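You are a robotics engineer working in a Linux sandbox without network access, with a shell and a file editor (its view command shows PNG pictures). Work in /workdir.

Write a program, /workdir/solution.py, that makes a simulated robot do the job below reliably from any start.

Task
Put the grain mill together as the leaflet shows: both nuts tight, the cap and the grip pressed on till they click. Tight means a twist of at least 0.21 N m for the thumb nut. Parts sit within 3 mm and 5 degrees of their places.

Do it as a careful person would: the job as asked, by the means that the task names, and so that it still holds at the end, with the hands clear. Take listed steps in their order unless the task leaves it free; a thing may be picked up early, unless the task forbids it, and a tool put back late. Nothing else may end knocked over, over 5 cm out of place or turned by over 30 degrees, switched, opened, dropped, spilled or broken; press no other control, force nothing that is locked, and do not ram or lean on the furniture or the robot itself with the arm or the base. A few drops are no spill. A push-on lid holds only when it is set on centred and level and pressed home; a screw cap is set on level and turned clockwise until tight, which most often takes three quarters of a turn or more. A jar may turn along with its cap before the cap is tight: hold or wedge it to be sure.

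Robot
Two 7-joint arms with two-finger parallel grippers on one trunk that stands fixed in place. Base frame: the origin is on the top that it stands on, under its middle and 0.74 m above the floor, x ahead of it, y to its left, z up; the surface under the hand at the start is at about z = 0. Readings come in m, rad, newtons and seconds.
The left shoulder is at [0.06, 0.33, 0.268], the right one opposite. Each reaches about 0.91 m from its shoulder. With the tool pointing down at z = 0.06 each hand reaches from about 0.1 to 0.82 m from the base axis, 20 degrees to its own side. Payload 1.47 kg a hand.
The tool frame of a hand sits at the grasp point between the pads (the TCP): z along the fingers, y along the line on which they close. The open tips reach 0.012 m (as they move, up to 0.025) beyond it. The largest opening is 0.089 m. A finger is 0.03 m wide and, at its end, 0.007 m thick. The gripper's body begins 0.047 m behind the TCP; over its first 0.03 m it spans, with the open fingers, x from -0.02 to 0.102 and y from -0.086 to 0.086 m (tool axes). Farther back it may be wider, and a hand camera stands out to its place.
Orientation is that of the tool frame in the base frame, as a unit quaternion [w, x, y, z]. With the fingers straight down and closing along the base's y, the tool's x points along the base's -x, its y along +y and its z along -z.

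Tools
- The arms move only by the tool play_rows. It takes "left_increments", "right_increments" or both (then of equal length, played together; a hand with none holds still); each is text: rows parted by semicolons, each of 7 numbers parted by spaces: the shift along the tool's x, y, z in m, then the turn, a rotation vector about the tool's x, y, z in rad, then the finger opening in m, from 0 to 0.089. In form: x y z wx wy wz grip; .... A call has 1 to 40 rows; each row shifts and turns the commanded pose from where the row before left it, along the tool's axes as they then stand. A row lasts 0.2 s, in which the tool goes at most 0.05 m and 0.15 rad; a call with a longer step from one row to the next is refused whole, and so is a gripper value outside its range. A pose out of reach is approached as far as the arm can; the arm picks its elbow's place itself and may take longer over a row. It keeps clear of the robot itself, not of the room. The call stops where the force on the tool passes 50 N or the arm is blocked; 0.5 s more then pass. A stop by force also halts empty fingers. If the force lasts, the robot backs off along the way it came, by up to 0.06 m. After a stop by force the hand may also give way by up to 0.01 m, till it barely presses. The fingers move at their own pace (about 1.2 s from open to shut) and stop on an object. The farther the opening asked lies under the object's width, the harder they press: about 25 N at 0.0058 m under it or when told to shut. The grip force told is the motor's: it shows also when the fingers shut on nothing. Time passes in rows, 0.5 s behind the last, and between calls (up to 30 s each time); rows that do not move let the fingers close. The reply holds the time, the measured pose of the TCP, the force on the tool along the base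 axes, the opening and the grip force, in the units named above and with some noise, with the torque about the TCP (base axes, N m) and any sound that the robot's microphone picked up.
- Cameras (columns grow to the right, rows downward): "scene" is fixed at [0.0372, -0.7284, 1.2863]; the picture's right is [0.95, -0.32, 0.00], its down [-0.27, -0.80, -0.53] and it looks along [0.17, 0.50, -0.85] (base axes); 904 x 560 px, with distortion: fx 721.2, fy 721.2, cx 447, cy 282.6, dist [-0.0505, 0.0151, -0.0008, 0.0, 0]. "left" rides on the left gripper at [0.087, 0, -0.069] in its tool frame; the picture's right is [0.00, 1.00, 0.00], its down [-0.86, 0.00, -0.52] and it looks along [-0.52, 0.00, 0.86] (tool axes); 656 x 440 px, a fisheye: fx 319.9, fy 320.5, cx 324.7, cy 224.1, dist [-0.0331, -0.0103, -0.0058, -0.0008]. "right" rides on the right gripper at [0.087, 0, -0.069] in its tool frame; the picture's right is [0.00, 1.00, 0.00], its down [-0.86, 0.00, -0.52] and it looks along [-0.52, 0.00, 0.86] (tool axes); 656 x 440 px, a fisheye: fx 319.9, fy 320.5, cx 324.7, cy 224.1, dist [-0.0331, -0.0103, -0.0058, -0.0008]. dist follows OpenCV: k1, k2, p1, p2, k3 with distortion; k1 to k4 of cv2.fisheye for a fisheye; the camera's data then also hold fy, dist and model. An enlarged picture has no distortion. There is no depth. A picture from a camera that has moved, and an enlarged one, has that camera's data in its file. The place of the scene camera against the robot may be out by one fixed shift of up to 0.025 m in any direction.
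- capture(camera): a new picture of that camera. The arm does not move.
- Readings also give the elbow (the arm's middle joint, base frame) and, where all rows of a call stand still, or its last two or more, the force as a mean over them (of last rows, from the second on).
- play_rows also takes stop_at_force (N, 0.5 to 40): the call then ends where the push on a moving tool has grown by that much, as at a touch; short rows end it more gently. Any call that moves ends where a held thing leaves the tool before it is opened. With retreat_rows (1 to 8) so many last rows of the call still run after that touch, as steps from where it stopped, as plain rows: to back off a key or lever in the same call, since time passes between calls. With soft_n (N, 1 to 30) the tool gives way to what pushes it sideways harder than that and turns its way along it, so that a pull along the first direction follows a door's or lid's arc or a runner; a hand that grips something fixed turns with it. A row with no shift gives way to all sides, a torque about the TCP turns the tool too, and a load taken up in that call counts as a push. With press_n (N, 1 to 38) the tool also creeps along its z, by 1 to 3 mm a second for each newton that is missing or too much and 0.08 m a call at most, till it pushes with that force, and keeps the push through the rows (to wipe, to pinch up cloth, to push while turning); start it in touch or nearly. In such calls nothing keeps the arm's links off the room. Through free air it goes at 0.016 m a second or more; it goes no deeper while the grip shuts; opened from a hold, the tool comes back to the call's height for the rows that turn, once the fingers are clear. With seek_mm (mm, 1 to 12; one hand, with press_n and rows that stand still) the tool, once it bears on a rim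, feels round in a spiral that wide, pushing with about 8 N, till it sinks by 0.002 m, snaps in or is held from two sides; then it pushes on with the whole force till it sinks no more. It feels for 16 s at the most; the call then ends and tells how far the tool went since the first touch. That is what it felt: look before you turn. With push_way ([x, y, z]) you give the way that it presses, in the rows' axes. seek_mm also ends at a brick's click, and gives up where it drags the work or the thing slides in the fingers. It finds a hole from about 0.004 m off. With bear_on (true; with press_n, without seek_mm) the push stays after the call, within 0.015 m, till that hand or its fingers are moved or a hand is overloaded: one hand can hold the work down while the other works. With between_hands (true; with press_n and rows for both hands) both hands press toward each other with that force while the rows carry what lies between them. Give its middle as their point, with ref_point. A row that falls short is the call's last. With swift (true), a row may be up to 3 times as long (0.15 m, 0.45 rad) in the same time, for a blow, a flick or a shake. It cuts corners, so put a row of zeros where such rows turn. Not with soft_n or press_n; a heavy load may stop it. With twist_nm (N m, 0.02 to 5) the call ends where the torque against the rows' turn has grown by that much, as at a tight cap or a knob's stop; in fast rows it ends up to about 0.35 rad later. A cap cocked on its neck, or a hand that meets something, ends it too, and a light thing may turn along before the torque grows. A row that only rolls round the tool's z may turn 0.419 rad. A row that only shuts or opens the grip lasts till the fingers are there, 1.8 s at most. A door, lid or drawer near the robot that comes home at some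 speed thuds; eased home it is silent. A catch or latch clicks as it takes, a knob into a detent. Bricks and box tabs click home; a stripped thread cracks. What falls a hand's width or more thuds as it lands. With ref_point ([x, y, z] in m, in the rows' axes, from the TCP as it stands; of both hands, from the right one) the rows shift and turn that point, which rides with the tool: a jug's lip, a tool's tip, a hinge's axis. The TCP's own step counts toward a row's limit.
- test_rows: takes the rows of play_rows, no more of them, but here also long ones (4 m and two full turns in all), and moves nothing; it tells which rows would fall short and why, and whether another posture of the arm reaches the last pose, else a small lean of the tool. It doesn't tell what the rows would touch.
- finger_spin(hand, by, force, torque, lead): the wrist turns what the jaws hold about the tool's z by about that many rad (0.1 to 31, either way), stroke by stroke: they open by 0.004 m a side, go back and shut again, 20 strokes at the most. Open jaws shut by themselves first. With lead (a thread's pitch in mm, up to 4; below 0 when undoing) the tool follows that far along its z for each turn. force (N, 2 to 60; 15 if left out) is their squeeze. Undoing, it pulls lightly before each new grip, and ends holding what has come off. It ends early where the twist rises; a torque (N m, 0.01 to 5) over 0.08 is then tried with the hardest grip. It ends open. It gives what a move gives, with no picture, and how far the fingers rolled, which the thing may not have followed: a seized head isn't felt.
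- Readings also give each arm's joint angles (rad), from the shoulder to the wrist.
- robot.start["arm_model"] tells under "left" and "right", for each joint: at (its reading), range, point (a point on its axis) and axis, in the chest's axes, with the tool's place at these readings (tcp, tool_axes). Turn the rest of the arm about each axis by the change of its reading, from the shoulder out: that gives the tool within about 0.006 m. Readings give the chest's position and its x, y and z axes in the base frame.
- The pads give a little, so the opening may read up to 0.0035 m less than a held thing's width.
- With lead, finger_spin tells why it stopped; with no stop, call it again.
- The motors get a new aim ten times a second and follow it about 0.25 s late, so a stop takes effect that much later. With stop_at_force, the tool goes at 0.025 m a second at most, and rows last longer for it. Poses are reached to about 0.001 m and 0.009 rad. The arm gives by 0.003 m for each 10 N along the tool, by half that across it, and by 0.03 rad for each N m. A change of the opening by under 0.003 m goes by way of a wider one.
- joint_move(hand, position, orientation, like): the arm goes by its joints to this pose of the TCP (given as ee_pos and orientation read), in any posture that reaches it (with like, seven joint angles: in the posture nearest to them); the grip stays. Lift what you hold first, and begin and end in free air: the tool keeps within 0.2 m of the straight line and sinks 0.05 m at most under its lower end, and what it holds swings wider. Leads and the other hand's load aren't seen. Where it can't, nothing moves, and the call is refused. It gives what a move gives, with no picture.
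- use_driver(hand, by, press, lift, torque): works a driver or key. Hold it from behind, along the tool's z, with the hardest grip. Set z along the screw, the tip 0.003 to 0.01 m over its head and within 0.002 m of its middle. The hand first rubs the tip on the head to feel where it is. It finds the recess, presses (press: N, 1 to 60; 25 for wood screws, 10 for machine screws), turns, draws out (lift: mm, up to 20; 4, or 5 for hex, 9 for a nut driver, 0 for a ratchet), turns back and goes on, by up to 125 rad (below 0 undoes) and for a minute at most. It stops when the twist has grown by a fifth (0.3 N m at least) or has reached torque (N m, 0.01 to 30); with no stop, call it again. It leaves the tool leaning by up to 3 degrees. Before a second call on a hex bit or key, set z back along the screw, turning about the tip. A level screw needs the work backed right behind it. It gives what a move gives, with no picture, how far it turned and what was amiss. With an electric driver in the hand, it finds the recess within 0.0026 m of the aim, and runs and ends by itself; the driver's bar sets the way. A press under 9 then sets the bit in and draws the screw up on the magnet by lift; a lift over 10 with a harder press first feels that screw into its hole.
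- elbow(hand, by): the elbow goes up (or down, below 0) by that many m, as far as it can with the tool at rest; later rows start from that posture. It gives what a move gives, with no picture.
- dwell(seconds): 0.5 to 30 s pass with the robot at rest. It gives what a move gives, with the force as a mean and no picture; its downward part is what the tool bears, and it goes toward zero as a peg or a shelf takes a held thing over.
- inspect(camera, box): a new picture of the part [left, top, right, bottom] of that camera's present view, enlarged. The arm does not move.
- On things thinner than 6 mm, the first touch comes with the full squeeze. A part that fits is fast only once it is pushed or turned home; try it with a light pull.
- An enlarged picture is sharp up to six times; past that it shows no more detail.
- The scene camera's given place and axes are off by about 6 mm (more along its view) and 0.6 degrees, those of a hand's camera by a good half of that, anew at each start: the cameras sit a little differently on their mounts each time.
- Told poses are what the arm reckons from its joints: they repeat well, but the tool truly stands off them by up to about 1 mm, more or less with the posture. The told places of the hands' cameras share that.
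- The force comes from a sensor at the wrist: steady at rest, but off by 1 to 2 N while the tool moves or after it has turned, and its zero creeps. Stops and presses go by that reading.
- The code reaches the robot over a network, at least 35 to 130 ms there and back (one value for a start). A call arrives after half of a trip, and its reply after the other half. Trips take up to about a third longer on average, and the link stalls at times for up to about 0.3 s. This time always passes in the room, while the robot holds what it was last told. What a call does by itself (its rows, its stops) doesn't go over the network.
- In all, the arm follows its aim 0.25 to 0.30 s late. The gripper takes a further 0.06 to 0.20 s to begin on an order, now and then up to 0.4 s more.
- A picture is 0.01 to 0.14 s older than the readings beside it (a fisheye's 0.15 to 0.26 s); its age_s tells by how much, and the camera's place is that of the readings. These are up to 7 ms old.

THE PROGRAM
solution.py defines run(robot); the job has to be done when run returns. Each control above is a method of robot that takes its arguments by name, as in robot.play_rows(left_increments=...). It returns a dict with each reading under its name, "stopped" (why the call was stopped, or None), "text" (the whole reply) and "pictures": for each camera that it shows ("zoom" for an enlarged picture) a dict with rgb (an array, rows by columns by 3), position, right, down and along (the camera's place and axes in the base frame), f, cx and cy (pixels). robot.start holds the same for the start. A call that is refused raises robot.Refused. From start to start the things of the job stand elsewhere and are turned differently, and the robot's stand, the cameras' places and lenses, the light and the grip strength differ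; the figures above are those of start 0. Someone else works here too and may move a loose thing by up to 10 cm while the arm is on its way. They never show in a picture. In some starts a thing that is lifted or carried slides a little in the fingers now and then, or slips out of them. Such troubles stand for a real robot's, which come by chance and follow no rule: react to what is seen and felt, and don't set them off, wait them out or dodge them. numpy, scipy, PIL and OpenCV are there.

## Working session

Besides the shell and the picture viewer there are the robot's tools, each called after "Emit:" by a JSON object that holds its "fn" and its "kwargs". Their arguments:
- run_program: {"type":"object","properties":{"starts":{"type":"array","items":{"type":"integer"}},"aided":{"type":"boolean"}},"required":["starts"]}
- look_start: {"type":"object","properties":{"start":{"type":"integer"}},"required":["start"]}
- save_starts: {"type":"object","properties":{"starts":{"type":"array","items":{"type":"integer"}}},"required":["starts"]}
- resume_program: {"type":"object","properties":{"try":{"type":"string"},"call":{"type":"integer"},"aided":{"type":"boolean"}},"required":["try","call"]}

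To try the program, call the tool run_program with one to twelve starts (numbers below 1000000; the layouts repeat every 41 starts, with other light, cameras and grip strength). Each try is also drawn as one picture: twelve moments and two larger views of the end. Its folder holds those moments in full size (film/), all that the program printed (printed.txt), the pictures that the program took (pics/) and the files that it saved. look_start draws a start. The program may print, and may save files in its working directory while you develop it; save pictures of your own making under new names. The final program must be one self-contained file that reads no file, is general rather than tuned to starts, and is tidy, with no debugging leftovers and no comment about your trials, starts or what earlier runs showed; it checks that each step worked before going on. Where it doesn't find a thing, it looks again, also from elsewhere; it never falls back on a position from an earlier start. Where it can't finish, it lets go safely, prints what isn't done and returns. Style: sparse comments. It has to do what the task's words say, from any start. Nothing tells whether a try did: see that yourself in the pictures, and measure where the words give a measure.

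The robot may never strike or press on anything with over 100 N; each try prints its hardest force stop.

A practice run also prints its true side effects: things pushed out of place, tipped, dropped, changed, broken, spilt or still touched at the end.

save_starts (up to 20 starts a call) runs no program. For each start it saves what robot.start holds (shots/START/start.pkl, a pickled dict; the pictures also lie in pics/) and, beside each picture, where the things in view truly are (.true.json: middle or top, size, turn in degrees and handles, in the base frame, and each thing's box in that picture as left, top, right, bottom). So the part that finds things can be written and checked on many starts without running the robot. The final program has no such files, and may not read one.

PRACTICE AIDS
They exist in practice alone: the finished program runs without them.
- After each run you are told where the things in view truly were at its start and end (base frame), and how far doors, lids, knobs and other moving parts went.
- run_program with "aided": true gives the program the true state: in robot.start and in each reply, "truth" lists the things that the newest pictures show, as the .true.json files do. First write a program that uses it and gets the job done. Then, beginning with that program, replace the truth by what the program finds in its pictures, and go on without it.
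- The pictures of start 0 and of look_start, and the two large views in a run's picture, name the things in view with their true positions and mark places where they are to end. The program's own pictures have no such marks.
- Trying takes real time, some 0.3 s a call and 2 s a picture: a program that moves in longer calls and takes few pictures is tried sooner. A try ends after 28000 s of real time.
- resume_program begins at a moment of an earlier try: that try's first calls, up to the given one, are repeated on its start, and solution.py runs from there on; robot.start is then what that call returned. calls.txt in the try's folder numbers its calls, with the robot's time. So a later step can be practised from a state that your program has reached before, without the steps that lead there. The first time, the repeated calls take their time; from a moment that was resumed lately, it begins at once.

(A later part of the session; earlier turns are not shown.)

Emit:
{"fn": "run_program", "kwargs": {"starts": [20,21,22,23,24,25,26,27,28,29], "aided": false}}

```text
start 20: the program ran to its end; ended at 1296 s after 767 calls; force stops 0; side effects: none; picture: runs/026_start20/film.png
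truly, at the start (base frame, m): meal drawer middle [0.572, 0.068, 0.019], turned -93.0 degrees; bearing bush middle [0.368, 0.275, 0.012], turned -2.0 degrees; bed stone middle [0.232, 0.203, 0.009], turned -33.0 degrees; spindle middle [0.397, -0.322, 0.09], turned -91.0 degrees; runner stone middle [0.107, 0.007, 0.01], turned 109.0 degrees; feed worm middle [0.271, -0.242, 0.011], turned 74.0 degrees; stone case middle [0.382, 0.151, 0.027], turned 122.0 degrees; grain hopper middle [0.589, 0.245, 0.023], turned -47.0 degrees; bridge bar middle [0.456, -0.408, 0.026], turned -91.0 degrees; pillar middle [0.396, -0.407, 0.053], turned -91.0 degrees; pillar middle [0.395, -0.482, 0.053], turned -91.0 degrees; crank middle [0.129, -0.138, 0.015], turned 153.0 degrees; thumb nut middle [0.524, -0.449, 0.008], turned 45.0 degrees; thumb nut middle [0.254, -0.315, 0.008], turned -51.0 degrees; spindle cap middle [0.436, -0.226, 0.008], turned 101.0 degrees; crank grip middle [0.138, -0.501, 0.025], turned 36.0 degrees
truly, at the end (base frame, m): meal drawer middle [0.342, -0.114, 0.027], turned -90.0 degrees; bearing bush middle [0.359, -0.115, 0.062], turned -19.0 degrees; bed stone middle [0.358, -0.116, 0.071], turned 90.0 degrees; spindle middle [0.358, -0.115, 0.13], turned -90.0 degrees; runner stone middle [0.359, -0.115, 0.091], turned 90.0 degrees; feed worm middle [0.359, -0.115, 0.112], turned 90.0 degrees; stone case middle [0.359, -0.115, 0.089], turned -90.0 degrees; grain hopper middle [0.36, -0.115, 0.131], turned -111.0 degrees; bridge bar middle [0.359, -0.116, 0.166], turned 90.0 degrees; pillar middle [0.358, -0.043, 0.115], turned 13.0 degrees; pillar middle [0.358, -0.187, 0.115], turned -150.0 degrees; crank middle [0.358, -0.154, 0.193],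 turned -90.0 degrees; thumb nut middle [0.358, -0.187, 0.179], turned 76.0 degrees; thumb nut middle [0.358, -0.043, 0.179], turned -33.0 degrees; spindle cap middle [0.358, -0.116, 0.208], turned -108.0 degrees; crank grip middle [0.358, -0.192, 0.221], turned 82.0 degrees

start 21: the program ran to its end; ended at 1312 s after 761 calls; force stops 0; side effects: none; picture: runs/026_start21/film.png
truly, at the start (base frame, m): meal drawer middle [0.359, 0.151, 0.019], turned -135.0 degrees; bearing bush middle [0.222, 0.298, 0.012], turned -65.0 degrees; bed stone middle [0.232, 0.107, 0.009], turned -92.0 degrees; spindle middle [0.427, -0.259, 0.09], turned -91.0 degrees; runner stone middle [0.139, 0.072, 0.01], turned 131.0 degrees; feed worm middle [0.532, 0.027, 0.011], turned 54.0 degrees; stone case middle [0.355, 0.347, 0.027], turned 30.0 degrees; grain hopper middle [0.595, 0.148, 0.023], turned 38.0 degrees; bridge bar middle [0.486, -0.345, 0.026], turned -91.0 degrees; pillar middle [0.426, -0.344, 0.053], turned -91.0 degrees; pillar middle [0.424, -0.419, 0.053], turned -91.0 degrees; crank middle [0.249, -0.411, 0.015], turned -18.0 degrees; thumb nut middle [0.192, -0.157, 0.008], turned -129.0 degrees; thumb nut middle [0.278, -0.292, 0.008], turned 105.0 degrees; spindle cap middle [0.513, -0.08, 0.008], turned -17.0 degrees; crank grip middle [0.166, -0.046, 0.025], turned -47.0 degrees
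truly, at the end (base frame, m): meal drawer middle [0.342, -0.066, 0.027], turned -90.0 degrees; bearing bush middle [0.358, -0.065, 0.062], turned -13.0 degrees; bed stone middle [0.358, -0.065, 0.071], turned -91.0 degrees; spindle middle [0.358, -0.065, 0.13], turned -91.0 degrees; runner stone middle [0.357, -0.064, 0.091], turned -1.0 degrees; feed worm middle [0.357, -0.064, 0.112], turned 89.0 degrees; stone case middle [0.357, -0.065, 0.089], turned -90.0 degrees; grain hopper middle [0.357, -0.064, 0.131], turned 31.0 degrees; bridge bar middle [0.359, -0.064, 0.166], turned 90.0 degrees; pillar middle [0.358, 0.006, 0.115], turned 12.0 degrees; pillar middle [0.358, -0.137, 0.115], turned 14.0 degrees; crank middle [0.357, -0.103, 0.193], turned -91.0 degrees; thumb nut middle [0.358, 0.007, 0.179], turned 123.0 degrees; thumb nut middle [0.358, -0.137, 0.179], turned 50.0 degrees; spindle cap middle [0.358, -0.065, 0.208], turned 47.0 degrees; crank grip middle [0.357, -0.141, 0.221], turned -52.0 degrees

start 22: the program ran to its end; ended at 1302 s after 764 calls; force stops 0; side effects: none; picture: runs/026_start22/film.png
truly, at the start (base frame, m): meal drawer middle [0.413, 0.112, 0.019], turned -42.0 degrees; bearing bush middle [0.133, -0.103, 0.012], turned -146.0 degrees; bed stone middle [0.188, 0.252, 0.009], turned 68.0 degrees; spindle middle [0.437, -0.351, 0.09], turned -101.0 degrees; runner stone middle [0.227, 0.076, 0.01], turned 15.0 degrees; feed worm middle [0.528, 0.153, 0.011], turned 178.0 degrees; stone case middle [0.459, 0.342, 0.027], turned -1.0 degrees; grain hopper middle [0.673, 0.177, 0.023], turned 0.0 degrees; bridge bar middle [0.48, -0.446, 0.026], turned -101.0 degrees; pillar middle [0.421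, -0.435, 0.053], turned -101.0 degrees; pillar middle [0.407, -0.509, 0.053], turned -101.0 degrees; crank middle [0.175, -0.195, 0.015], turned -81.0 degrees; thumb nut middle [0.175, -0.336, 0.008], turned -80.0 degrees; thumb nut middle [0.511, -0.157, 0.008], turned -159.0 degrees; spindle cap middle [0.163, -0.279, 0.008], turned -150.0 degrees; crank grip middle [0.277, -0.267, 0.025], turned 17.0 degrees
truly, at the end (base frame, m): meal drawer middle [0.342, -0.114, 0.027], turned -90.0 degrees; bearing bush middle [0.358, -0.115, 0.062], turned 140.0 degrees; bed stone middle [0.358, -0.115, 0.071], turned 90.0 degrees; spindle middle [0.358, -0.115, 0.13], turned -91.0 degrees; runner stone middle [0.359, -0.114, 0.091], turned 179.0 degrees; feed worm middle [0.358, -0.114, 0.112], turned 89.0 degrees; stone case middle [0.358, -0.115, 0.089], turned -90.0 degrees; grain hopper middle [0.358, -0.115, 0.131], turned -22.0 degrees; bridge bar middle [0.358, -0.114, 0.166], turned 90.0 degrees; pillar middle [0.358, -0.044, 0.115], turned -9.0 degrees; pillar middle [0.358, -0.187, 0.115], turned 7.0 degrees; crank middle [0.358, -0.153, 0.193], turned -91.0 degrees; thumb nut middle [0.358, -0.043, 0.179], turned -104.0 degrees; thumb nut middle [0.358, -0.187, 0.179], turned -170.0 degrees; spindle cap middle [0.358, -0.115, 0.208], turned 152.0 degrees; crank grip middle [0.357, -0.191, 0.221], turned -64.0 degrees

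start 23: the program ran to its end; ended at 1062 s after 607 calls; force stops 0; side effects: none; picture: runs/026_start23/film.png
truly, at the start (base frame, m): meal drawer middle [0.566, 0.174, 0.019], turned -14.0 degrees; bearing bush middle [0.179, 0.057, 0.012], turned 82.0 degrees; bed stone middle [0.114, 0.134, 0.009], turned 97.0 degrees; spindle middle [0.392, -0.252, 0.09], turned -81.0 degrees; runner stone middle [0.384, 0.16, 0.01], turned 68.0 degrees; feed worm middle [0.579, -0.021, 0.011], turned 178.0 degrees; stone case middle [0.358, 0.34, 0.027], turned 104.0 degrees; grain hopper middle [0.52, 0.388, 0.023], turned 77.0 degrees; bridge bar middle [0.464, -0.327, 0.026], turned -81.0 degrees; pillar middle [0.405, -0.336, 0.053], turned -81.0 degrees; pillar middle [0.416, -0.41, 0.053], turned -81.0 degrees; crank middle [0.489, -0.099, 0.015], turned 71.0 degrees; thumb nut middle [0.507, 0.0, 0.008], turned -165.0 degrees; thumb nut middle [0.427, -0.128, 0.008], turned -53.0 degrees; spindle cap middle [0.138, -0.38, 0.008], turned -137.0 degrees; crank grip middle [0.185, -0.209, 0.025], turned 27.0 degrees
truly, at the end (base frame, m): meal drawer middle [0.342, -0.016, 0.027], turned -90.0 degrees; bearing bush middle [0.358, -0.015, 0.062], turned -125.0 degrees; bed stone middle [0.358, -0.015, 0.071], turned 90.0 degrees; spindle middle [0.359, -0.015, 0.13], turned 1.0 degrees; runner stone middle [0.359, -0.015, 0.091], turned -178.0 degrees; feed worm middle [0.359, -0.014, 0.112], turned -89.0 degrees; stone case middle [0.358, -0.015, 0.089], turned -90.0 degrees; grain hopper middle [0.36, -0.014, 0.136], turned 8.0 degrees; bridge bar middle [0.464, -0.327, 0.026], turned -81.0 degrees; pillar middle [0.404, -0.336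, 0.053], turned -81.0 degrees; pillar middle [0.416, -0.41, 0.053], turned -81.0 degrees; crank middle [0.489, -0.099, 0.015], turned 71.0 degrees; thumb nut middle [0.507, 0.0, 0.008], turned -165.0 degrees; thumb nut middle [0.427, -0.128, 0.008], turned -53.0 degrees; spindle cap middle [0.138, -0.38, 0.008], turned -137.0 degrees; crank grip middle [0.185, -0.209, 0.025], turned 27.0 degrees
Stopped (grain hopper: it is no longer where it was). Not fitted: grain hopper, pillar, pillar, bridge bar, thumb nut, thumb nut, crank, spindle cap, crank grip

start 24: the program ran to its end; ended at 2050 s after 1013 calls; force stops 0; side effects: none; picture: runs/026_start24/film.png
truly, at the start (base frame, m): meal drawer middle [0.48, 0.05, 0.019], turned 19.0 degrees; bearing bush middle [0.652, 0.119, 0.012], turned 162.0 degrees; bed stone middle [0.138, 0.0, 0.009], turned 5.0 degrees; spindle middle [0.382, -0.278, 0.09], turned -95.0 degrees; runner stone middle [0.304, 0.112, 0.01], turned 9.0 degrees; feed worm middle [0.194, -0.111, 0.011], turned -76.0 degrees; stone case middle [0.289, 0.297, 0.027], turned -140.0 degrees; grain hopper middle [0.495, 0.301, 0.023], turned 168.0 degrees; bridge bar middle [0.434, -0.368, 0.026], turned -95.0 degrees; pillar middle [0.375, -0.362, 0.053], turned -95.0 degrees; pillar middle [0.368, -0.437, 0.053], turned -95.0 degrees; crank middle [0.315, -0.341, 0.023], turned 49.0 degrees; thumb nut middle [0.49, -0.183, 0.008], turned -45.0 degrees; thumb nut middle [0.494, -0.066, 0.008], turned 72.0 degrees; spindle cap middle [0.467, -0.538, 0.008], turned -98.0 degrees; crank grip middle [0.214, -0.185, 0.025], turned -52.0 degrees
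truly, at the end (base frame, m): meal drawer middle [0.342, -0.065, 0.027], turned -90.0 degrees; spindle middle [0.358, -0.065, 0.13], turned -90.0 degrees; runner stone middle [0.358, -0.064, 0.091], turned 180.0 degrees; feed worm middle [0.357, -0.064, 0.112], turned 0.0 degrees; stone case middle [0.357, -0.065, 0.089], turned 90.0 degrees; grain hopper middle [0.357, -0.065, 0.131], turned 118.0 degrees; bridge bar middle [0.358, -0.066, 0.166], turned 90.0 degrees; pillar middle [0.358, 0.007, 0.115], turned 4.0 degrees; pillar middle [0.358, -0.137, 0.115], turned -165.0 degrees; crank middle [0.358, -0.103, 0.193], turned -90.0 degrees; thumb nut middle [0.358, -0.137, 0.179], turned -71.0 degrees; thumb nut middle [0.358, 0.007, 0.179], turned 75.0 degrees; spindle cap middle [0.358, -0.065, 0.208], turned -175.0 degrees; crank grip middle [0.358, -0.142, 0.221], turned -152.0 degrees

start 25: the program ran to its end; ended at 1236 s after 729 calls; force stops 0; side effects: none; picture: runs/026_start25/film.png
truly, at the start (base frame, m): meal drawer middle [0.44, 0.186, 0.019], turned 134.0 degrees; bearing bush middle [0.209, -0.099, 0.012], turned -20.0 degrees; bed stone middle [0.289, 0.098, 0.009], turned -52.0 degrees; spindle middle [0.408, -0.27, 0.09], turned -90.0 degrees; runner stone middle [0.471, 0.034, 0.01], turned -74.0 degrees; feed worm middle [0.576, 0.155, 0.011], turned -74.0 degrees; stone case middle [0.321, 0.386, 0.027], turned 161.0 degrees; grain hopper middle [0.67, 0.22, 0.023], turned 0.0 degrees; bridge bar middle [0.468, -0.355, 0.026], turned -90.0 degrees; pillar middle [0.408, -0.355, 0.053], turned -90.0 degrees; pillar middle [0.408, -0.43, 0.053], turned -90.0 degrees; crank middle [0.388, -0.224,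 0.018], turned -159.0 degrees; thumb nut middle [0.481, -0.158, 0.008], turned -118.0 degrees; thumb nut middle [0.172, -0.366, 0.008], turned 102.0 degrees; spindle cap middle [0.226, -0.306, 0.008], turned 125.0 degrees; crank grip middle [0.367, -0.535, 0.025], turned -127.0 degrees
truly, at the end (base frame, m): meal drawer middle [0.342, -0.066, 0.027], turned -90.0 degrees; bearing bush middle [0.358, -0.064, 0.062], turned -47.0 degrees; bed stone middle [0.358, -0.065, 0.071], turned -90.0 degrees; spindle middle [0.358, -0.064, 0.13], turned -90.0 degrees; runner stone middle [0.358, -0.064, 0.091], turned 90.0 degrees; feed worm middle [0.358, -0.065, 0.112], turned -90.0 degrees; stone case middle [0.358, -0.064, 0.089], turned 90.0 degrees; grain hopper middle [0.358, -0.064, 0.131], turned 22.0 degrees; bridge bar middle [0.358, -0.065, 0.166], turned 90.0 degrees; pillar middle [0.357, 0.007, 0.115], turned 0.0 degrees; pillar middle [0.358, -0.137, 0.115], turned -165.0 degrees; crank middle [0.357, -0.103, 0.193], turned -91.0 degrees; thumb nut middle [0.358, -0.137, 0.179], turned -132.0 degrees; thumb nut middle [0.358, 0.007, 0.179], turned 121.0 degrees; spindle cap middle [0.358, -0.065, 0.208], turned -172.0 degrees; crank grip middle [0.357, -0.141, 0.221], turned -67.0 degrees

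start 26: the program ran to its end; ended at 1749 s after 978 calls; force stops 0; side effects: none; picture: runs/026_start26/film.png
truly, at the start (base frame, m): meal drawer middle [0.528, 0.328, 0.019], turned -87.0 degrees; bearing bush middle [0.381, 0.313, 0.012], turned -169.0 degrees; bed stone middle [0.306, 0.517, 0.009], turned 121.0 degrees; spindle middle [0.432, -0.092, 0.09], turned -97.0 degrees; runner stone middle [0.148, 0.164, 0.01], turned -69.0 degrees; feed worm middle [0.481, 0.216, 0.011], turned -67.0 degrees; stone case middle [0.409, 0.518, 0.027], turned -90.0 degrees; grain hopper middle [0.675, 0.482, 0.023], turned -147.0 degrees; bridge bar middle [0.481, -0.184, 0.026], turned -97.0 degrees; pillar middle [0.421, -0.177, 0.053], turned -97.0 degrees; pillar middle [0.412, -0.251, 0.053], turned -97.0 degrees; crank middle [0.389, -0.001, 0.015], turned 4.0 degrees; thumb nut middle [0.24, 0.196, 0.008], turned -165.0 degrees; thumb nut middle [0.102, -0.108, 0.008], turned 168.0 degrees; spindle cap middle [0.285, -0.09, 0.008], turned -16.0 degrees; crank grip middle [0.157, -0.256, 0.025], turned 155.0 degrees
truly, at the end (base frame, m): meal drawer middle [0.342, 0.136, 0.027], turned -90.0 degrees; spindle middle [0.358, 0.136, 0.13], turned 0.0 degrees; runner stone middle [0.358, 0.135, 0.091], turned 90.0 degrees; feed worm middle [0.358, 0.136, 0.112], turned -94.0 degrees; stone case middle [0.358, 0.136, 0.089], turned 90.0 degrees; grain hopper middle [0.358, 0.136, 0.131], turned -97.0 degrees; bridge bar middle [0.358, 0.136, 0.166], turned -90.0 degrees; pillar middle [0.359, 0.207, 0.115], turned -31.0 degrees; pillar middle [0.359, 0.063, 0.115], turned -1.0 degrees; crank middle [0.358, 0.098, 0.193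], turned -90.0 degrees; thumb nut middle [0.358, 0.063, 0.179], turned -165.0 degrees; thumb nut middle [0.358, 0.207, 0.179], turned 66.0 degrees; spindle cap middle [0.358, 0.136, 0.208], turned -45.0 degrees; crank grip middle [0.358, 0.059, 0.221], turned -41.0 degrees

start 27: the program ran to its end; ended at 1054 s after 594 calls; force stops 0; side effects: none; picture: runs/026_start27/film.png
truly, at the start (base frame, m): meal drawer middle [0.412, 0.168, 0.019], turned -33.0 degrees; bearing bush middle [0.263, 0.177, 0.012], turned -120.0 degrees; bed stone middle [0.386, 0.023, 0.009], turned 10.0 degrees; spindle middle [0.343, -0.264, 0.09], turned -92.0 degrees; runner stone middle [0.084, 0.197, 0.01], turned -133.0 degrees; feed worm middle [0.109, 0.005, 0.011], turned 11.0 degrees; stone case middle [0.225, 0.36, 0.027], turned -90.0 degrees; grain hopper middle [0.39, 0.383, 0.023], turned -64.0 degrees; bridge bar middle [0.4, -0.352, 0.026], turned -92.0 degrees; pillar middle [0.34, -0.349, 0.053], turned -92.0 degrees; pillar middle [0.337, -0.424, 0.053], turned -92.0 degrees; crank middle [0.293, -0.542, 0.015], turned 40.0 degrees; thumb nut middle [0.079, -0.09, 0.008], turned -53.0 degrees; thumb nut middle [0.216, -0.241, 0.008], turned -106.0 degrees; spindle cap middle [0.191, -0.353, 0.008], turned -100.0 degrees; crank grip middle [0.134, -0.094, 0.025], turned 132.0 degrees
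truly, at the end (base frame, m): meal drawer middle [0.242, -0.066, 0.027], turned -90.0 degrees; bearing bush middle [0.258, -0.065, 0.062], turned -115.0 degrees; bed stone middle [0.258, -0.065, 0.071], turned -86.0 degrees; spindle middle [0.258, -0.065, 0.13], turned 1.0 degrees; runner stone middle [0.258, -0.065, 0.091], turned -89.0 degrees; feed worm middle [0.257, -0.065, 0.112], turned -89.0 degrees; stone case middle [0.257, -0.066, 0.089], turned 90.0 degrees; grain hopper middle [0.255, -0.066, 0.136], turned 0.0 degrees; bridge bar middle [0.4, -0.352, 0.026], turned -92.0 degrees; pillar middle [0.34, -0.349, 0.053], turned -92.0 degrees; pillar middle [0.337, -0.424, 0.053], turned -92.0 degrees; crank middle [0.293, -0.542, 0.015], turned 40.0 degrees; thumb nut middle [0.514, 0.322, 0.008], turned -131.0 degrees; thumb nut middle [0.216, -0.241, 0.008], turned -106.0 degrees; spindle cap middle [0.191, -0.353, 0.008], turned -100.0 degrees; crank grip middle [0.305, 0.114, 0.025], turned 59.0 degrees
Stopped (grain hopper: it is no longer where it was). Not fitted: grain hopper, pillar, pillar, bridge bar, thumb nut, thumb nut, crank, spindle cap, crank grip

start 28: the program ran to its end; ended at 1197 s after 724 calls; force stops 0; side effects: none; picture: runs/026_start28/film.png
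truly, at the start (base frame, m): meal drawer middle [0.665, 0.076, 0.019], turned 96.0 degrees; bearing bush middle [0.458, -0.037, 0.012], turned -42.0 degrees; bed stone middle [0.186, 0.116, 0.009], turned -25.0 degrees; spindle middle [0.36, -0.252, 0.09], turned -90.0 degrees; runner stone middle [0.137, -0.088, 0.01], turned 20.0 degrees; feed worm middle [0.215, -0.149, 0.011], turned 165.0 degrees; stone case middle [0.642, 0.263, 0.027], turned 58.0 degrees; grain hopper middle [0.361, 0.36, 0.023], turned -3.0 degrees; bridge bar middle [0.42, -0.336, 0.026], turned -90.0 degrees; pillar middle [0.361, -0.337, 0.053], turned -90.0 degrees; pillar middle [0.361, -0.412, 0.053], turned -90.0 degrees; crank middle [0.206, -0.321, 0.015], turned -28.0 degrees; thumb nut middle [0.475, 0.018, 0.008], turned 150.0 degrees; thumb nut middle [0.507, -0.165, 0.008], turned -120.0 degrees; spindle cap middle [0.524, -0.349, 0.008], turned 18.0 degrees; crank grip middle [0.179, -0.206, 0.025], turned 77.0 degrees
truly, at the end (base frame, m): meal drawer middle [0.342, -0.065, 0.027], turned -90.0 degrees; bearing bush middle [0.358, -0.065, 0.062], turned -29.0 degrees; spindle middle [0.358, -0.064, 0.13], turned -89.0 degrees; runner stone middle [0.357, -0.064, 0.091], turned 1.0 degrees; feed worm middle [0.357, -0.065, 0.112], turned -89.0 degrees; stone case middle [0.358, -0.066, 0.089], turned 90.0 degrees; grain hopper middle [0.359, -0.065, 0.131], turned -112.0 degrees; bridge bar middle [0.358, -0.064, 0.166], turned 90.0 degrees; pillar middle [0.358, 0.006, 0.115], turned 0.0 degrees; pillar middle [0.358, -0.137, 0.115], turned -164.0 degrees; crank middle [0.358, -0.102, 0.193], turned -89.0 degrees; thumb nut middle [0.358, 0.007, 0.179], turned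 94.0 degrees; thumb nut middle [0.358, -0.137, 0.179], turned -146.0 degrees; spindle cap middle [0.358, -0.064, 0.208], turned 138.0 degrees; crank grip middle [0.359, -0.14, 0.221], turned -29.0 degrees

start 29: the program ran to its end; ended at 1117 s after 676 calls; force stops 0; side effects: none; picture: runs/026_start29/film.png
truly, at the start (base frame, m): meal drawer middle [0.586, 0.07, 0.019], turned 82.0 degrees; bearing bush middle [0.4, 0.088, 0.012], turned 19.0 degrees; bed stone middle [0.263, 0.109, 0.009], turned 87.0 degrees; spindle middle [0.332, -0.247, 0.09], turned -91.0 degrees; runner stone middle [0.172, 0.112, 0.01], turned 94.0 degrees; feed worm middle [0.203, -0.095, 0.011], turned 170.0 degrees; stone case middle [0.325, 0.356, 0.027], turned -83.0 degrees; grain hopper middle [0.554, 0.327, 0.023], turned 126.0 degrees; bridge bar middle [0.39, -0.333, 0.026], turned -91.0 degrees; pillar middle [0.33, -0.332, 0.053], turned -91.0 degrees; pillar middle [0.328, -0.407, 0.053], turned -91.0 degrees; crank middle [0.475, -0.113, 0.015], turned 62.0 degrees; thumb nut middle [0.462, 0.074, 0.008], turned 68.0 degrees; thumb nut middle [0.133, -0.45, 0.008], turned 63.0 degrees; spindle cap middle [0.466, -0.253, 0.008], turned -161.0 degrees; crank grip middle [0.155, -0.146, 0.025], turned 20.0 degrees
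truly, at the end (base frame, m): meal drawer middle [0.342, -0.064, 0.027], turned -90.0 degrees; bearing bush middle [0.358, -0.065, 0.062], turned 58.0 degrees; bed stone middle [0.358, -0.066, 0.071], turned 90.0 degrees; spindle middle [0.358, -0.064, 0.13], turned -88.0 degrees; runner stone middle [0.358, -0.064, 0.091], turned 2.0 degrees; feed worm middle [0.358, -0.064, 0.112], turned 2.0 degrees; stone case middle [0.359, -0.065, 0.089], turned 90.0 degrees; grain hopper middle [0.359, -0.065, 0.131], turned 73.0 degrees; bridge bar middle [0.358, -0.065, 0.166], turned -90.0 degrees; pillar middle [0.358, -0.137, 0.115], turned -154.0 degrees; crank middle [0.36, -0.102, 0.193], turned -88.0 degrees; thumb nut middle [0.358, 0.007, 0.179], turned 7.0 degrees; thumb nut middle [0.358, -0.137, 0.179], turned -174.0 degrees; spindle cap middle [0.358, -0.064, 0.208], turned -89.0 degrees; crank grip middle [0.361, -0.14, 0.221], turned -84.0 degrees
```

```bash
cd /workdir && cp solution.py /tmp/solution_026.py && ls runs/026_start23 && ls runs/026_start23/pics | wc -l && grep -n "def make_case" -A32 src/c_parts.py && cut -c1-150 runs/026_start23/calls.txt | sed -n '245,330p'
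```

```text
calls.txt
film
film.png
pics
printed.txt
solution.py
464
307:def make_case():
308-    s = Shape().circle(32.85, 54).circle(37.9, 54).circle(38, 0).drum(37.9, 0, 54)
309-    for side in both(1):
310-        s.circle(4.65, 8, 72 * side, n=12).line((86 * side, -12, 8), (86 * side, 12, 8), 4)
311-        s.box(sorted((36 * side, 86 * side)), both(12), (0, 8))
312-        for y, z in itertools.product(both(12), (0, 8)):
313-            s.line((36 * side, y, z), (86 * side, y, z), 6)
314-    grasps = [Grasp(clasp(76, 18, 90, 35, inset=13), 76)]
315-    probes = np.vstack([ring(35.5, 53), sheet((42, 64), both(7), 7, 3), sheet((-64, -42), both(7), 7, 3)])
316-    return Part('stone case', s, 54, 'green', probes, 180, grasps,
317-                side_holds(76, 22, 50, range(0, 180, 15)), shift(z=DECK), (126,))
318-
319-
320-def make_hopper():
321-    s = Shape().circle(51.45, 46, n=48).circle(56, 46, n=48).circle(32.5, 0)
322-    s.drum(37.7, 8, 46, top=55.9, n=10).drum(32.5, 0, 8, n=2)
323-    wall = shift(51.3, 0, 46) @ turn(y=25.5)
324-    grasps = [Grasp(wall @ clasp(9, -24, yaw), 9) for yaw in both(90)]
325-    return Part('grain hopper', s, 46, 'wood', np.vstack([ring(52, 43), ring(40, 32)]), 0, grasps, (),
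326-                shift(z=108), (101, 8))
327-
328-
329-def make_pillar(x):
330-    s = Shape().circle(8.6, 90, n=24).circle(5.63, 90, n=16).circle(4.4, 88.7, n=16).circle(8.8, 0, n=24)
331-    s.circle(5.63, 0, n=16).circle(4.4, 0, n=16).drum(9, 0, 88.7, n=22)
332-    grasps = [Grasp(clasp(18, 68) @ shift(aside), 18) for aside in both(4)]
333-    grasps += leaning(18, 64, both(20), inset=8)
334-    return Part('pillar', s, 90, '', corners((0,), (0,), range(3, 90, 4)), 0, grasps, (), shift(x, 0, 70), (118,),
335-                (UPRIGHT, *fallen(s, SIDE)), hues=('', 'steel'))
336-
337-
338-def make_bridge():
339-    s = Shape().frame(both(85.8), both(11.9), 12, 10).circle(5.63, 12, n=16).box(both(86), both(12), (0, 12))
245 442.5 s play_rows
246 442.8 s inspect
247 449.9 s play_rows
248 451.4 s play_rows
249 457.3 s play_rows
250 458.6 s joint_move
251 458.7 s test_rows
252 459.0 s inspect
253 461.2 s play_rows
254 466.6 s play_rows
255 467.8 s play_rows
256 469.5 s play_rows
257 470.5 s play_rows
258 472.8 s play_rows
259 475.0 s joint_move
260 475.1 s test_rows
261 475.4 s inspect
262 477.5 s play_rows
263 477.8 s inspect
264 480.9 s play_rows
265 482.4 s play_rows
266 485.6 s play_rows
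267 487.4 s joint_move
268 487.5 s test_rows
269 487.8 s inspect
270 488.2 s inspect
271 490.2 s play_rows
272 490.5 s inspect
273 490.9 s inspect
274 496.1 s play_rows
275 497.4 s play_rows
276 499.0 s play_rows
277 499.3 s inspect
278 501.0 s play_rows
279 502.3 s play_rows
280 502.6 s inspect
281 505.5 s joint_move
282 505.6 s test_rows
283 505.9 s inspect
284 507.9 s play_rows
285 508.1 s inspect
286 511.4 s play_rows
287 512.9 s play_rows
288 516.0 s play_rows
289 517.9 s joint_move
290 518.0 s test_rows
291 518.4 s inspect
292 518.7 s inspect
293 520.7 s play_rows
294 521.0 s inspect
295 521.4 s inspect
296 527.0 s play_rows
297 528.3 s play_rows
298 530.0 s play_rows
299 530.2 s inspect
300 531.3 s play_rows
301 533.2 s play_rows
302 533.5 s inspect
303 538.1 s joint_move
304 540.0 s joint_move
305 542.6 s joint_move
306 542.7 s test_rows
307 543.0 s inspect
308 545.1 s play_rows
309 545.4 s inspect
310 548.5 s play_rows
311 550.0 s play_rows
312 553.2 s play_rows
313 555.8 s joint_move
314 558.1 s joint_move
315 558.2 s test_rows
316 558.5 s inspect
317 558.9 s inspect
318 559.2 s inspect
319 560.6 s play_rows
320 560.9 s inspect
321 561.8 s inspect
322 566.9 s play_rows
323 575.5 s play_rows
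324 576.8 s play_rows
325 578.5 s play_rows
326 578.8 s inspect
327 580.2 s play_rows
328 581.7 s play_rows
329 582.0 s inspect
330 588.4 s joint_move
```

View /workdir/runs/026_start23/film.png

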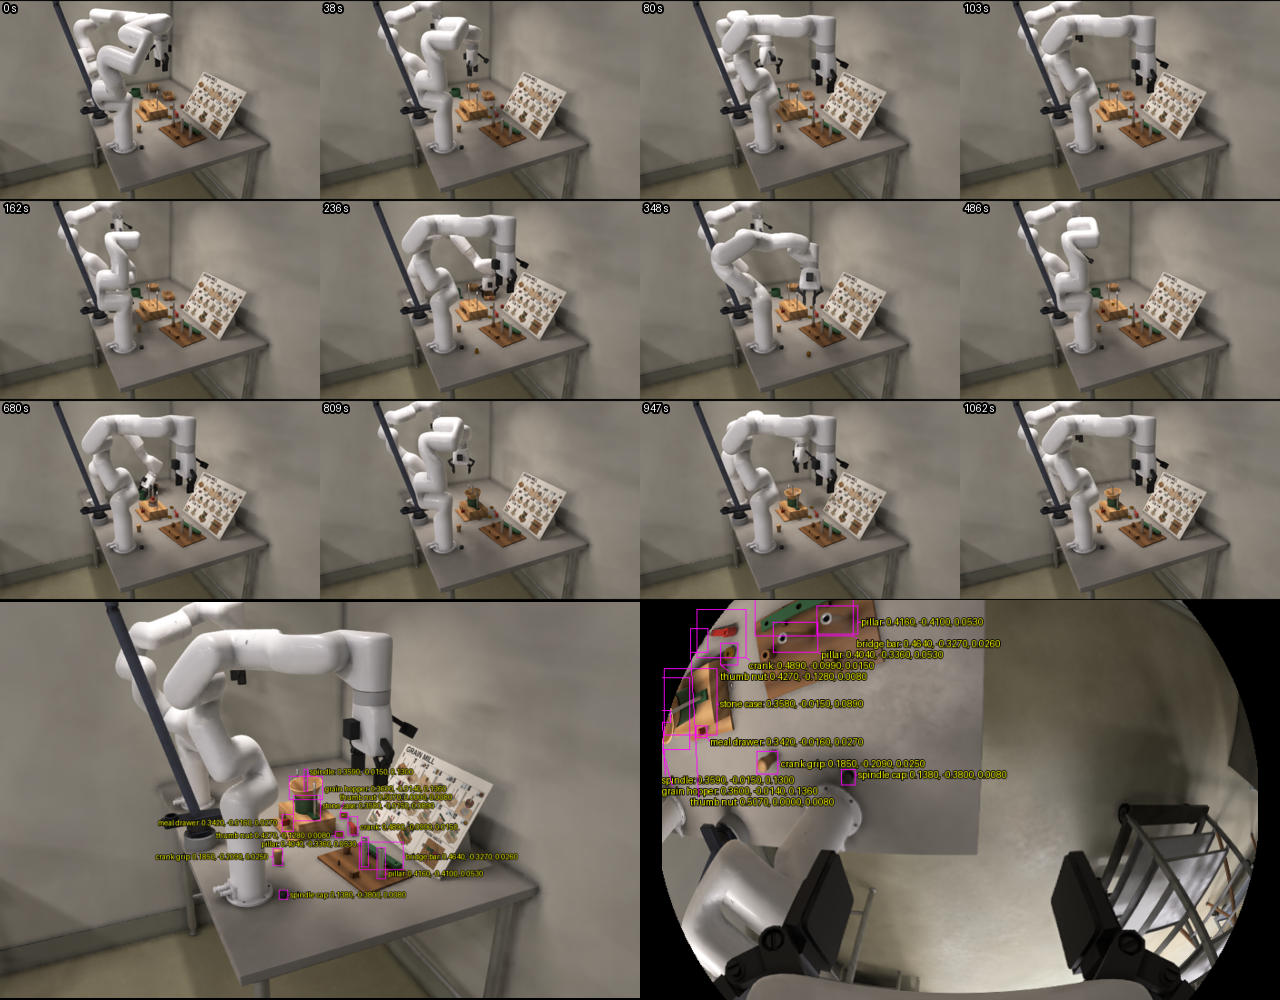

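```bash
cd /workdir && for s in 23 27; do awk '$2>690' runs/026_start$s/calls.txt | awk '{printf "%s:%s:%s ", $1,$2,substr($4,1,4)}' | cut -c1-2600; echo; echo; done; ls runs/026_start23/pics | tail -150 | grep png | tr '\n' ' '; cat runs/026_start23/pics/$(ls runs/026_start23/pics | grep json | tail -1) | cut -c1-900
```

```text
385:690.4:insp 386:692.8:play 387:701.5:play 388:703.1:play 389:705.6:play 390:705.9:insp 391:707.4:play 392:708.2:play 393:708.5:insp 394:715.1:join 395:715.2:test 396:715.5:insp 397:717.6:play 398:717.9:insp 399:721.0:play 400:722.4:play 401:725.7:play 402:727.7:join 403:727.8:test 404:728.1:insp 405:728.4:insp 406:741.9:play 407:742.2:insp 408:742.6:insp 409:746.4:play 410:754.5:play 411:754.8:insp 412:768.6:play 413:769.0:insp 414:770.8:play 415:772.0:play 416:773.7:play 417:774.0:insp 418:775.3:play 419:777.1:play 420:777.5:insp 421:779.4:join 422:779.7:insp 423:782.7:join 424:783.0:insp 425:785.6:join 426:788.2:join 427:790.1:join 428:790.5:insp 429:791.4:play 430:792.2:play 431:794.0:join 432:794.3:insp 433:794.9:insp 434:795.4:insp 435:800.7:join 436:800.8:test 437:801.1:insp 438:802.9:play 439:803.2:insp 440:804.5:play 441:806.2:play 442:807.8:play 443:809.5:join 444:814.5:join 445:817.2:join 446:819.9:join 447:820.0:test 448:820.3:insp 449:822.1:play 450:822.4:insp 451:823.9:play 452:825.6:play 453:827.2:play 454:828.9:join 455:832.8:join 456:832.9:test 457:833.2:insp 458:834.8:play 459:835.1:insp 460:836.4:play 461:838.1:play 462:839.7:play 463:841.4:join 464:841.7:insp 465:842.0:insp 466:846.9:join 467:850.0:join 468:850.1:test 469:850.4:insp 470:852.2:play 471:852.5:insp 472:854.0:play 473:856.5:play 474:858.1:play 475:859.8:join 476:860.1:insp 477:860.5:insp 478:864.6:join 479:864.8:test 480:865.1:insp 481:866.8:play 482:867.1:insp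 483:868.5:play 484:870.1:play 485:871.8:play 486:873.7:join 487:874.0:insp 488:878.2:join 489:880.2:join 490:882.1:join 491:884.0:join 492:884.1:test 493:884.4:insp 494:886.1:play 495:886.4:insp 496:888.0:play 497:889.6:play 498:891.3:play 499:893.2:join 500:893.5:insp 501:893.9:insp 502:895.0:insp 503:900.0:join 504:902.6:join 505:902.7:test 506:903.0:insp 507:904.7:play 508:905.0:insp 509:906.3:play 510:908.0:play 511:909.6:play 512:911.3:join 513:911.6:insp 514:911.9:insp 515:912.5:insp 516:919.1:join 517:919.2:test 518:919.5:insp 519:921.3:play 520:921.6:insp 521:923.1:play 522:924.8:play 523:926.4:play 524:928.0:join 525:932.2:join 526:934.1:join 527:936.9:join 528:937.0:test 529:937.3:insp 530:939.9:play 531:940.2:insp 532:941.7:play 533:943.3:play 534:945.0:play 535:946.6:join 536:946.9:insp 537:947.5:insp 538:947.8:insp 539:952.5:join 540:957.0:join 541:957.1:test 542:957.4:insp 543:959.0:play 544:959.3:insp 545:960.8:play 546:962.7:play 547:964.3:play 548:965.9:join 549:966.2:insp 550:966.7:insp 551:967.0:insp 552:974.8:join 553:977.6:join 554:979.7:join 555:979.8:test 556:980.1:insp 557:981.9:play 558:9


385:692.2:play 386:693.6:play 387:696.8:play 388:700.8:join 389:704.2:join 390:704.3:test 391:704.6:insp 392:704.9:insp 393:706.4:play 394:706.7:insp 395:707.0:insp 396:709.8:play 397:718.5:play 398:719.7:play 399:721.3:play 400:721.6:insp 401:723.0:play 402:723.9:play 403:724.1:insp 404:730.0:join 405:730.1:test 406:730.4:insp 407:732.4:play 408:732.7:insp 409:736.0:play 410:737.6:play 411:740.8:play 412:743.5:join 413:743.5:test 414:743.8:insp 415:744.2:insp 416:757.4:play 417:757.7:insp 418:758.1:insp 419:772.1:play 420:780.2:play 421:780.5:insp 422:784.1:play 423:784.5:insp 424:786.4:play 425:787.6:play 426:789.2:play 427:789.5:insp 428:790.7:play 429:792.5:play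 430:792.8:insp 431:795.7:join 432:796.0:insp 433:798.9:join 434:799.2:insp 435:801.9:join 436:804.7:join 437:805.0:insp 438:805.8:play 439:806.6:play 440:808.4:join 441:808.7:insp 442:813.2:join 443:813.3:test 444:813.6:insp 445:815.8:play 446:816.1:insp 447:817.6:play 448:819.2:play 449:820.8:play 450:822.8:join 451:827.8:join 452:829.7:join 453:832.3:join 454:832.4:test 455:832.6:insp 456:834.4:play 457:834.7:insp 458:836.9:play 459:838.5:play 460:840.1:play 461:841.7:join 462:842.0:insp 463:846.6:join 464:848.6:join 465:850.6:join 466:850.7:test 467:851.0:insp 468:853.4:play 469:853.7:insp 470:855.0:play 471:856.6:play 472:858.4:play 473:859.9:join 474:860.2:insp 475:865.5:join 476:865.6:test 477:865.9:insp 478:867.6:play 479:867.9:insp 480:869.2:play 481:870.8:play 482:872.6:play 483:874.3:join 484:880.5:join 485:880.6:test 486:880.9:insp 487:882.6:play 488:882.9:insp 489:884.4:play 490:886.0:play 491:887.8:play 492:889.3:join 493:889.6:insp 494:897.0:join 495:897.1:test 496:897.4:insp 497:899.1:play 498:899.4:insp 499:900.9:play 500:902.5:play 501:904.1:play 502:905.7:join 503:912.5:join 504:912.5:test 505:912.8:insp 506:914.5:play 507:914.8:insp 508:916.3:play 509:917.9:play 510:919.5:play 511:921.2:join 512:921.5:insp 513:928.3:join 514:928.4:test 515:928.6:insp 516:930.3:play 517:930.6:insp 518:932.1:play 519:933.7:play 520:935.3:play 521:936.8:join 522:937.1:insp 523:943.5:join 524:943.6:test 525:943.9:insp 526:945.6:play 527:945.9:insp 528:947.4:play 529:949.0:play 530:950.6:play 531:952.4:join 532:959.4:join 533:963.0:join 534:963.1:test 535:963.4:insp 536:965.1:play 537:965.4:insp 538:966.8:play 539:968.4:play 540:970.0:play 541:971.6:join 542:978.5:join 543:978.6:test 544:978.9:insp 545:980.6:play 546:980.9:insp 547:982.3:play 548:983.9:play 549:985.7:play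 550:987.4:join 551:991.4:join 552:993.7:join 553:993.8:test 554:994.1:insp 555:995.8:play 556:996.1:insp 557:997.6:play 558:9


427_zoom.png 428_zoom.png 430_zoom.png 431_zoom.png 436_zoom.png 439_zoom.png 442_zoom.png 445_zoom.png 451_zoom.png 452_zoom.png 454_zoom.png 455_zoom.png 458_zoom.png 461_zoom.png 465_zoom.png 468_zoom.png 470_zoom.png 472_zoom.png 476_zoom.png 480_zoom.png 481_zoom.png 482_zoom.png 485_zoom.png 487_zoom.png 497_zoom.png 499_zoom.png 506_zoom.png 508_zoom.png 513_zoom.png 514_zoom.png 518_zoom.png 521_zoom.png 526_zoom.png 527_zoom.png 530_zoom.png 532_zoom.png 537_zoom.png 543_zoom.png 545_zoom.png 550_zoom.png 551_zoom.png 552_zoom.png 557_zoom.png 559_zoom.png 564_zoom.png 565_zoom.png 566_zoom.png 569_zoom.png 571_zoom.png 580_zoom.png 582_zoom.png 587_zoom.png 588_zoom.png 590_zoom.png 594_zoom.png 596_zoom.png 601_zoom.png 602_zoom.png 603_zoom.png 608_zoom.png 610_zoom.png 615_zoom.png 616_zoom.png 620_zoom.png 622_zoom.png 627_zoom.png 628_zoom.png 629_zoom.png 632_zoom.png 634_zoom.png 639_zoom.png 642_zoom.png 644_zoom.png 653_zoom.png 656_zoom.png {"position": [0.2882, -0.1238, 0.2575], "right": [-0.8689, -0.2272, -0.44], "down": [-0.4372, 0.7692, 0.4661], "along": [0.2325, 0.5973, -0.7677], "f": 604.8, "cx": 514.0, "cy": 373.8, "age_s": 0.219}
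```

```bash
cd /workdir && for d in runs/02[3-5]_*; do awk '/===== grain hopper/{f=1} /===== pillar/{f=0} f' $d/log.txt | grep -a 'sight_fitted\|press_n\|TROUBLE' | grep -av '  \. ' | cut -c1-130 | sed "s#^#${d##*/} #"; done | head -70
```

```text
023_start44 [376 690s] sight_fitted grain hopper 0.80 [  0.23   0.14 108.25] [ -0.1   -0.19 104.81]
023_start52 [392 713s] sight_fitted grain hopper 0.85 [  1.55  -0.67 107.94] [ -0.02  -0.19 134.91]
023_start53 [388 672s] sight_fitted grain hopper 0.82 [  0.23   0.15 108.07] [ -0.17  -0.01 135.09]
023_start54 [325 560s]   play left 4 {'press_n': 8, 'seek_mm': 3} True at [252.2 -65.1 153.4] err [-3.8   0.02 -5.31] [-0.52 -0.74  1.16] F [ 
023_start54 [333 568s] sight_fitted grain hopper 0.88 [ -1.03  -1.39 107.92] [  0.04   0.05 -90.01]
023_start55 [385 723s] sight_fitted grain hopper 0.84 [ -0.51   0.75 107.46] [ -0.06  -0.11 -89.73]
023_start56 [378 641s] sight_fitted grain hopper 0.82 [  0.47   0.04 107.78] [ -0.14  -0.05 120.18]
023_start57 [322 574s] sight_fitted grain hopper 0.81 [ -0.35   0.66 107.04] [ -0.05   0.16 -74.93]
023_start58 [358 617s] TROUBLE grain hopper Lost('it slipped out of the fingers') ['fetch', 'pick', 'move', 'play', 'arrive']
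023_start58 [397 678s] sight_fitted grain hopper 0.91 [  1.35   1.33 107.47] [ -0.02  -0.   -74.99]
023_start59 [337 603s] sight_fitted grain hopper 0.81 [  0.59  -0.26 107.62] [ -0.07   0.08 149.96]
023_start60 [451 869s]   play left 4 {'press_n': 8, 'seek_mm': 3} True at [346.  -77.7 154.6] err [ 2.12 -0.11 -3.88] [-0.2   0.52  0.44] F [-
023_start60 [459 878s] sight_fitted grain hopper 0.86 [  0.59   1.16 107.97] [ -0.06  -0.18 134.84]
024_start82 [336 576s] TROUBLE grain hopper Lost('it slipped out of the fingers') ['fetch', 'pick', 'move', 'play', 'arrive']
024_start82 [375 636s] sight_fitted grain hopper 0.72 [ -0.46   1.16 107.76] [  0.01  -0.22 -74.84]
024_start83 [311 515s] sight_fitted grain hopper 0.77 [  0.13  -1.27 108.23] [ -0.1   -0.12 105.04]
024_start84 [403 652s] sight_fitted grain hopper 0.76 [  1.08  -0.45 108.41] [ -0.04  -0.19 -89.97]
024_start85 [477 767s]   play left 4 {'press_n': 8, 'seek_mm': 3} True at [259.5  98.4 153.7] err [ 1.76  0.24 -4.25] [-1.36  0.73  0.48] F [-
024_start85 [485 775s] sight_fitted grain hopper 0.87 [ -1.57   0.53 108.16] [ -0.04  -0.19 104.94]
024_start86 [331 530s] sight_fitted grain hopper 0.73 [  1.41  -1.02 107.64] [ -0.12   0.32 149.8 ]
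024_start87 [327 552s] sight_fitted grain hopper 0.87 [  0.88   0.59 108.22] [  0.03   0.11 -75.09]
024_start88 [396 689s] sight_fitted grain hopper 0.89 [ -0.12   0.38 108.23] [ -0.02  -0.26 119.91]
024_start89 [348 580s] sight_fitted grain hopper 0.66 [  0.43  -0.23 108.02] [  0.15  -0.41 104.92]
024_start91 [331 550s] sight_fitted grain hopper 0.89 [ -0.07   0.6  108.14] [  0.12   0.   -75.08]
025_start100 [348 570s] sight_fitted grain hopper 0.83 [ -0.54  -1.29 107.74] [ -0.12  -0.02 119.89]
025_start101 [421 754s]   play left 4 {'press_n': 8, 'seek_mm': 3} False at [253.2 -98.4 153.6] err [-3.84  3.26 -4.56] [-1.02 -1.12 -0.65] F [
025_start101 [429 763s] sight_fitted grain hopper 0.85 [ -0.07  -0.63 108.03] [   0.07    0.09 -104.98]
025_start85 [321 506s] sight_fitted grain hopper 0.74 [ -0.04   0.24 108.65] [ -0.15  -0.4  104.93]
025_start92 [313 487s] sight_fitted grain hopper 0.83 [  1.14   0.77 108.03] [  0.    -0.26 -90.18]
025_start93 [374 645s] sight_fitted grain hopper 0.82 [ -0.65  -0.53 108.13] [ -0.12   0.04 134.91]
025_start94 [367 604s] sight_fitted grain hopper 0.60 [  0.9   -1.34 107.48] [ -0.26   0.35 134.82]
025_start95 [430 739s] sight_fitted grain hopper 0.83 [ -0.11   0.18 108.81] [ -0.05  -0.29 -90.02]
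025_start97 [349 573s] sight_fitted grain hopper 0.81 [  1.09  -0.18 107.83] [ -0.    -0.21 104.96]
025_start98 [480 875s] sight_fitted grain hopper 0.85 [  0.05  -0.66 107.85] [  0.08  -0.18 149.91]
025_start99 [351 566s] sight_fitted grain hopper 0.89 [  0.42   0.1  107.68] [  0.02  -0.04 -75.21]
```

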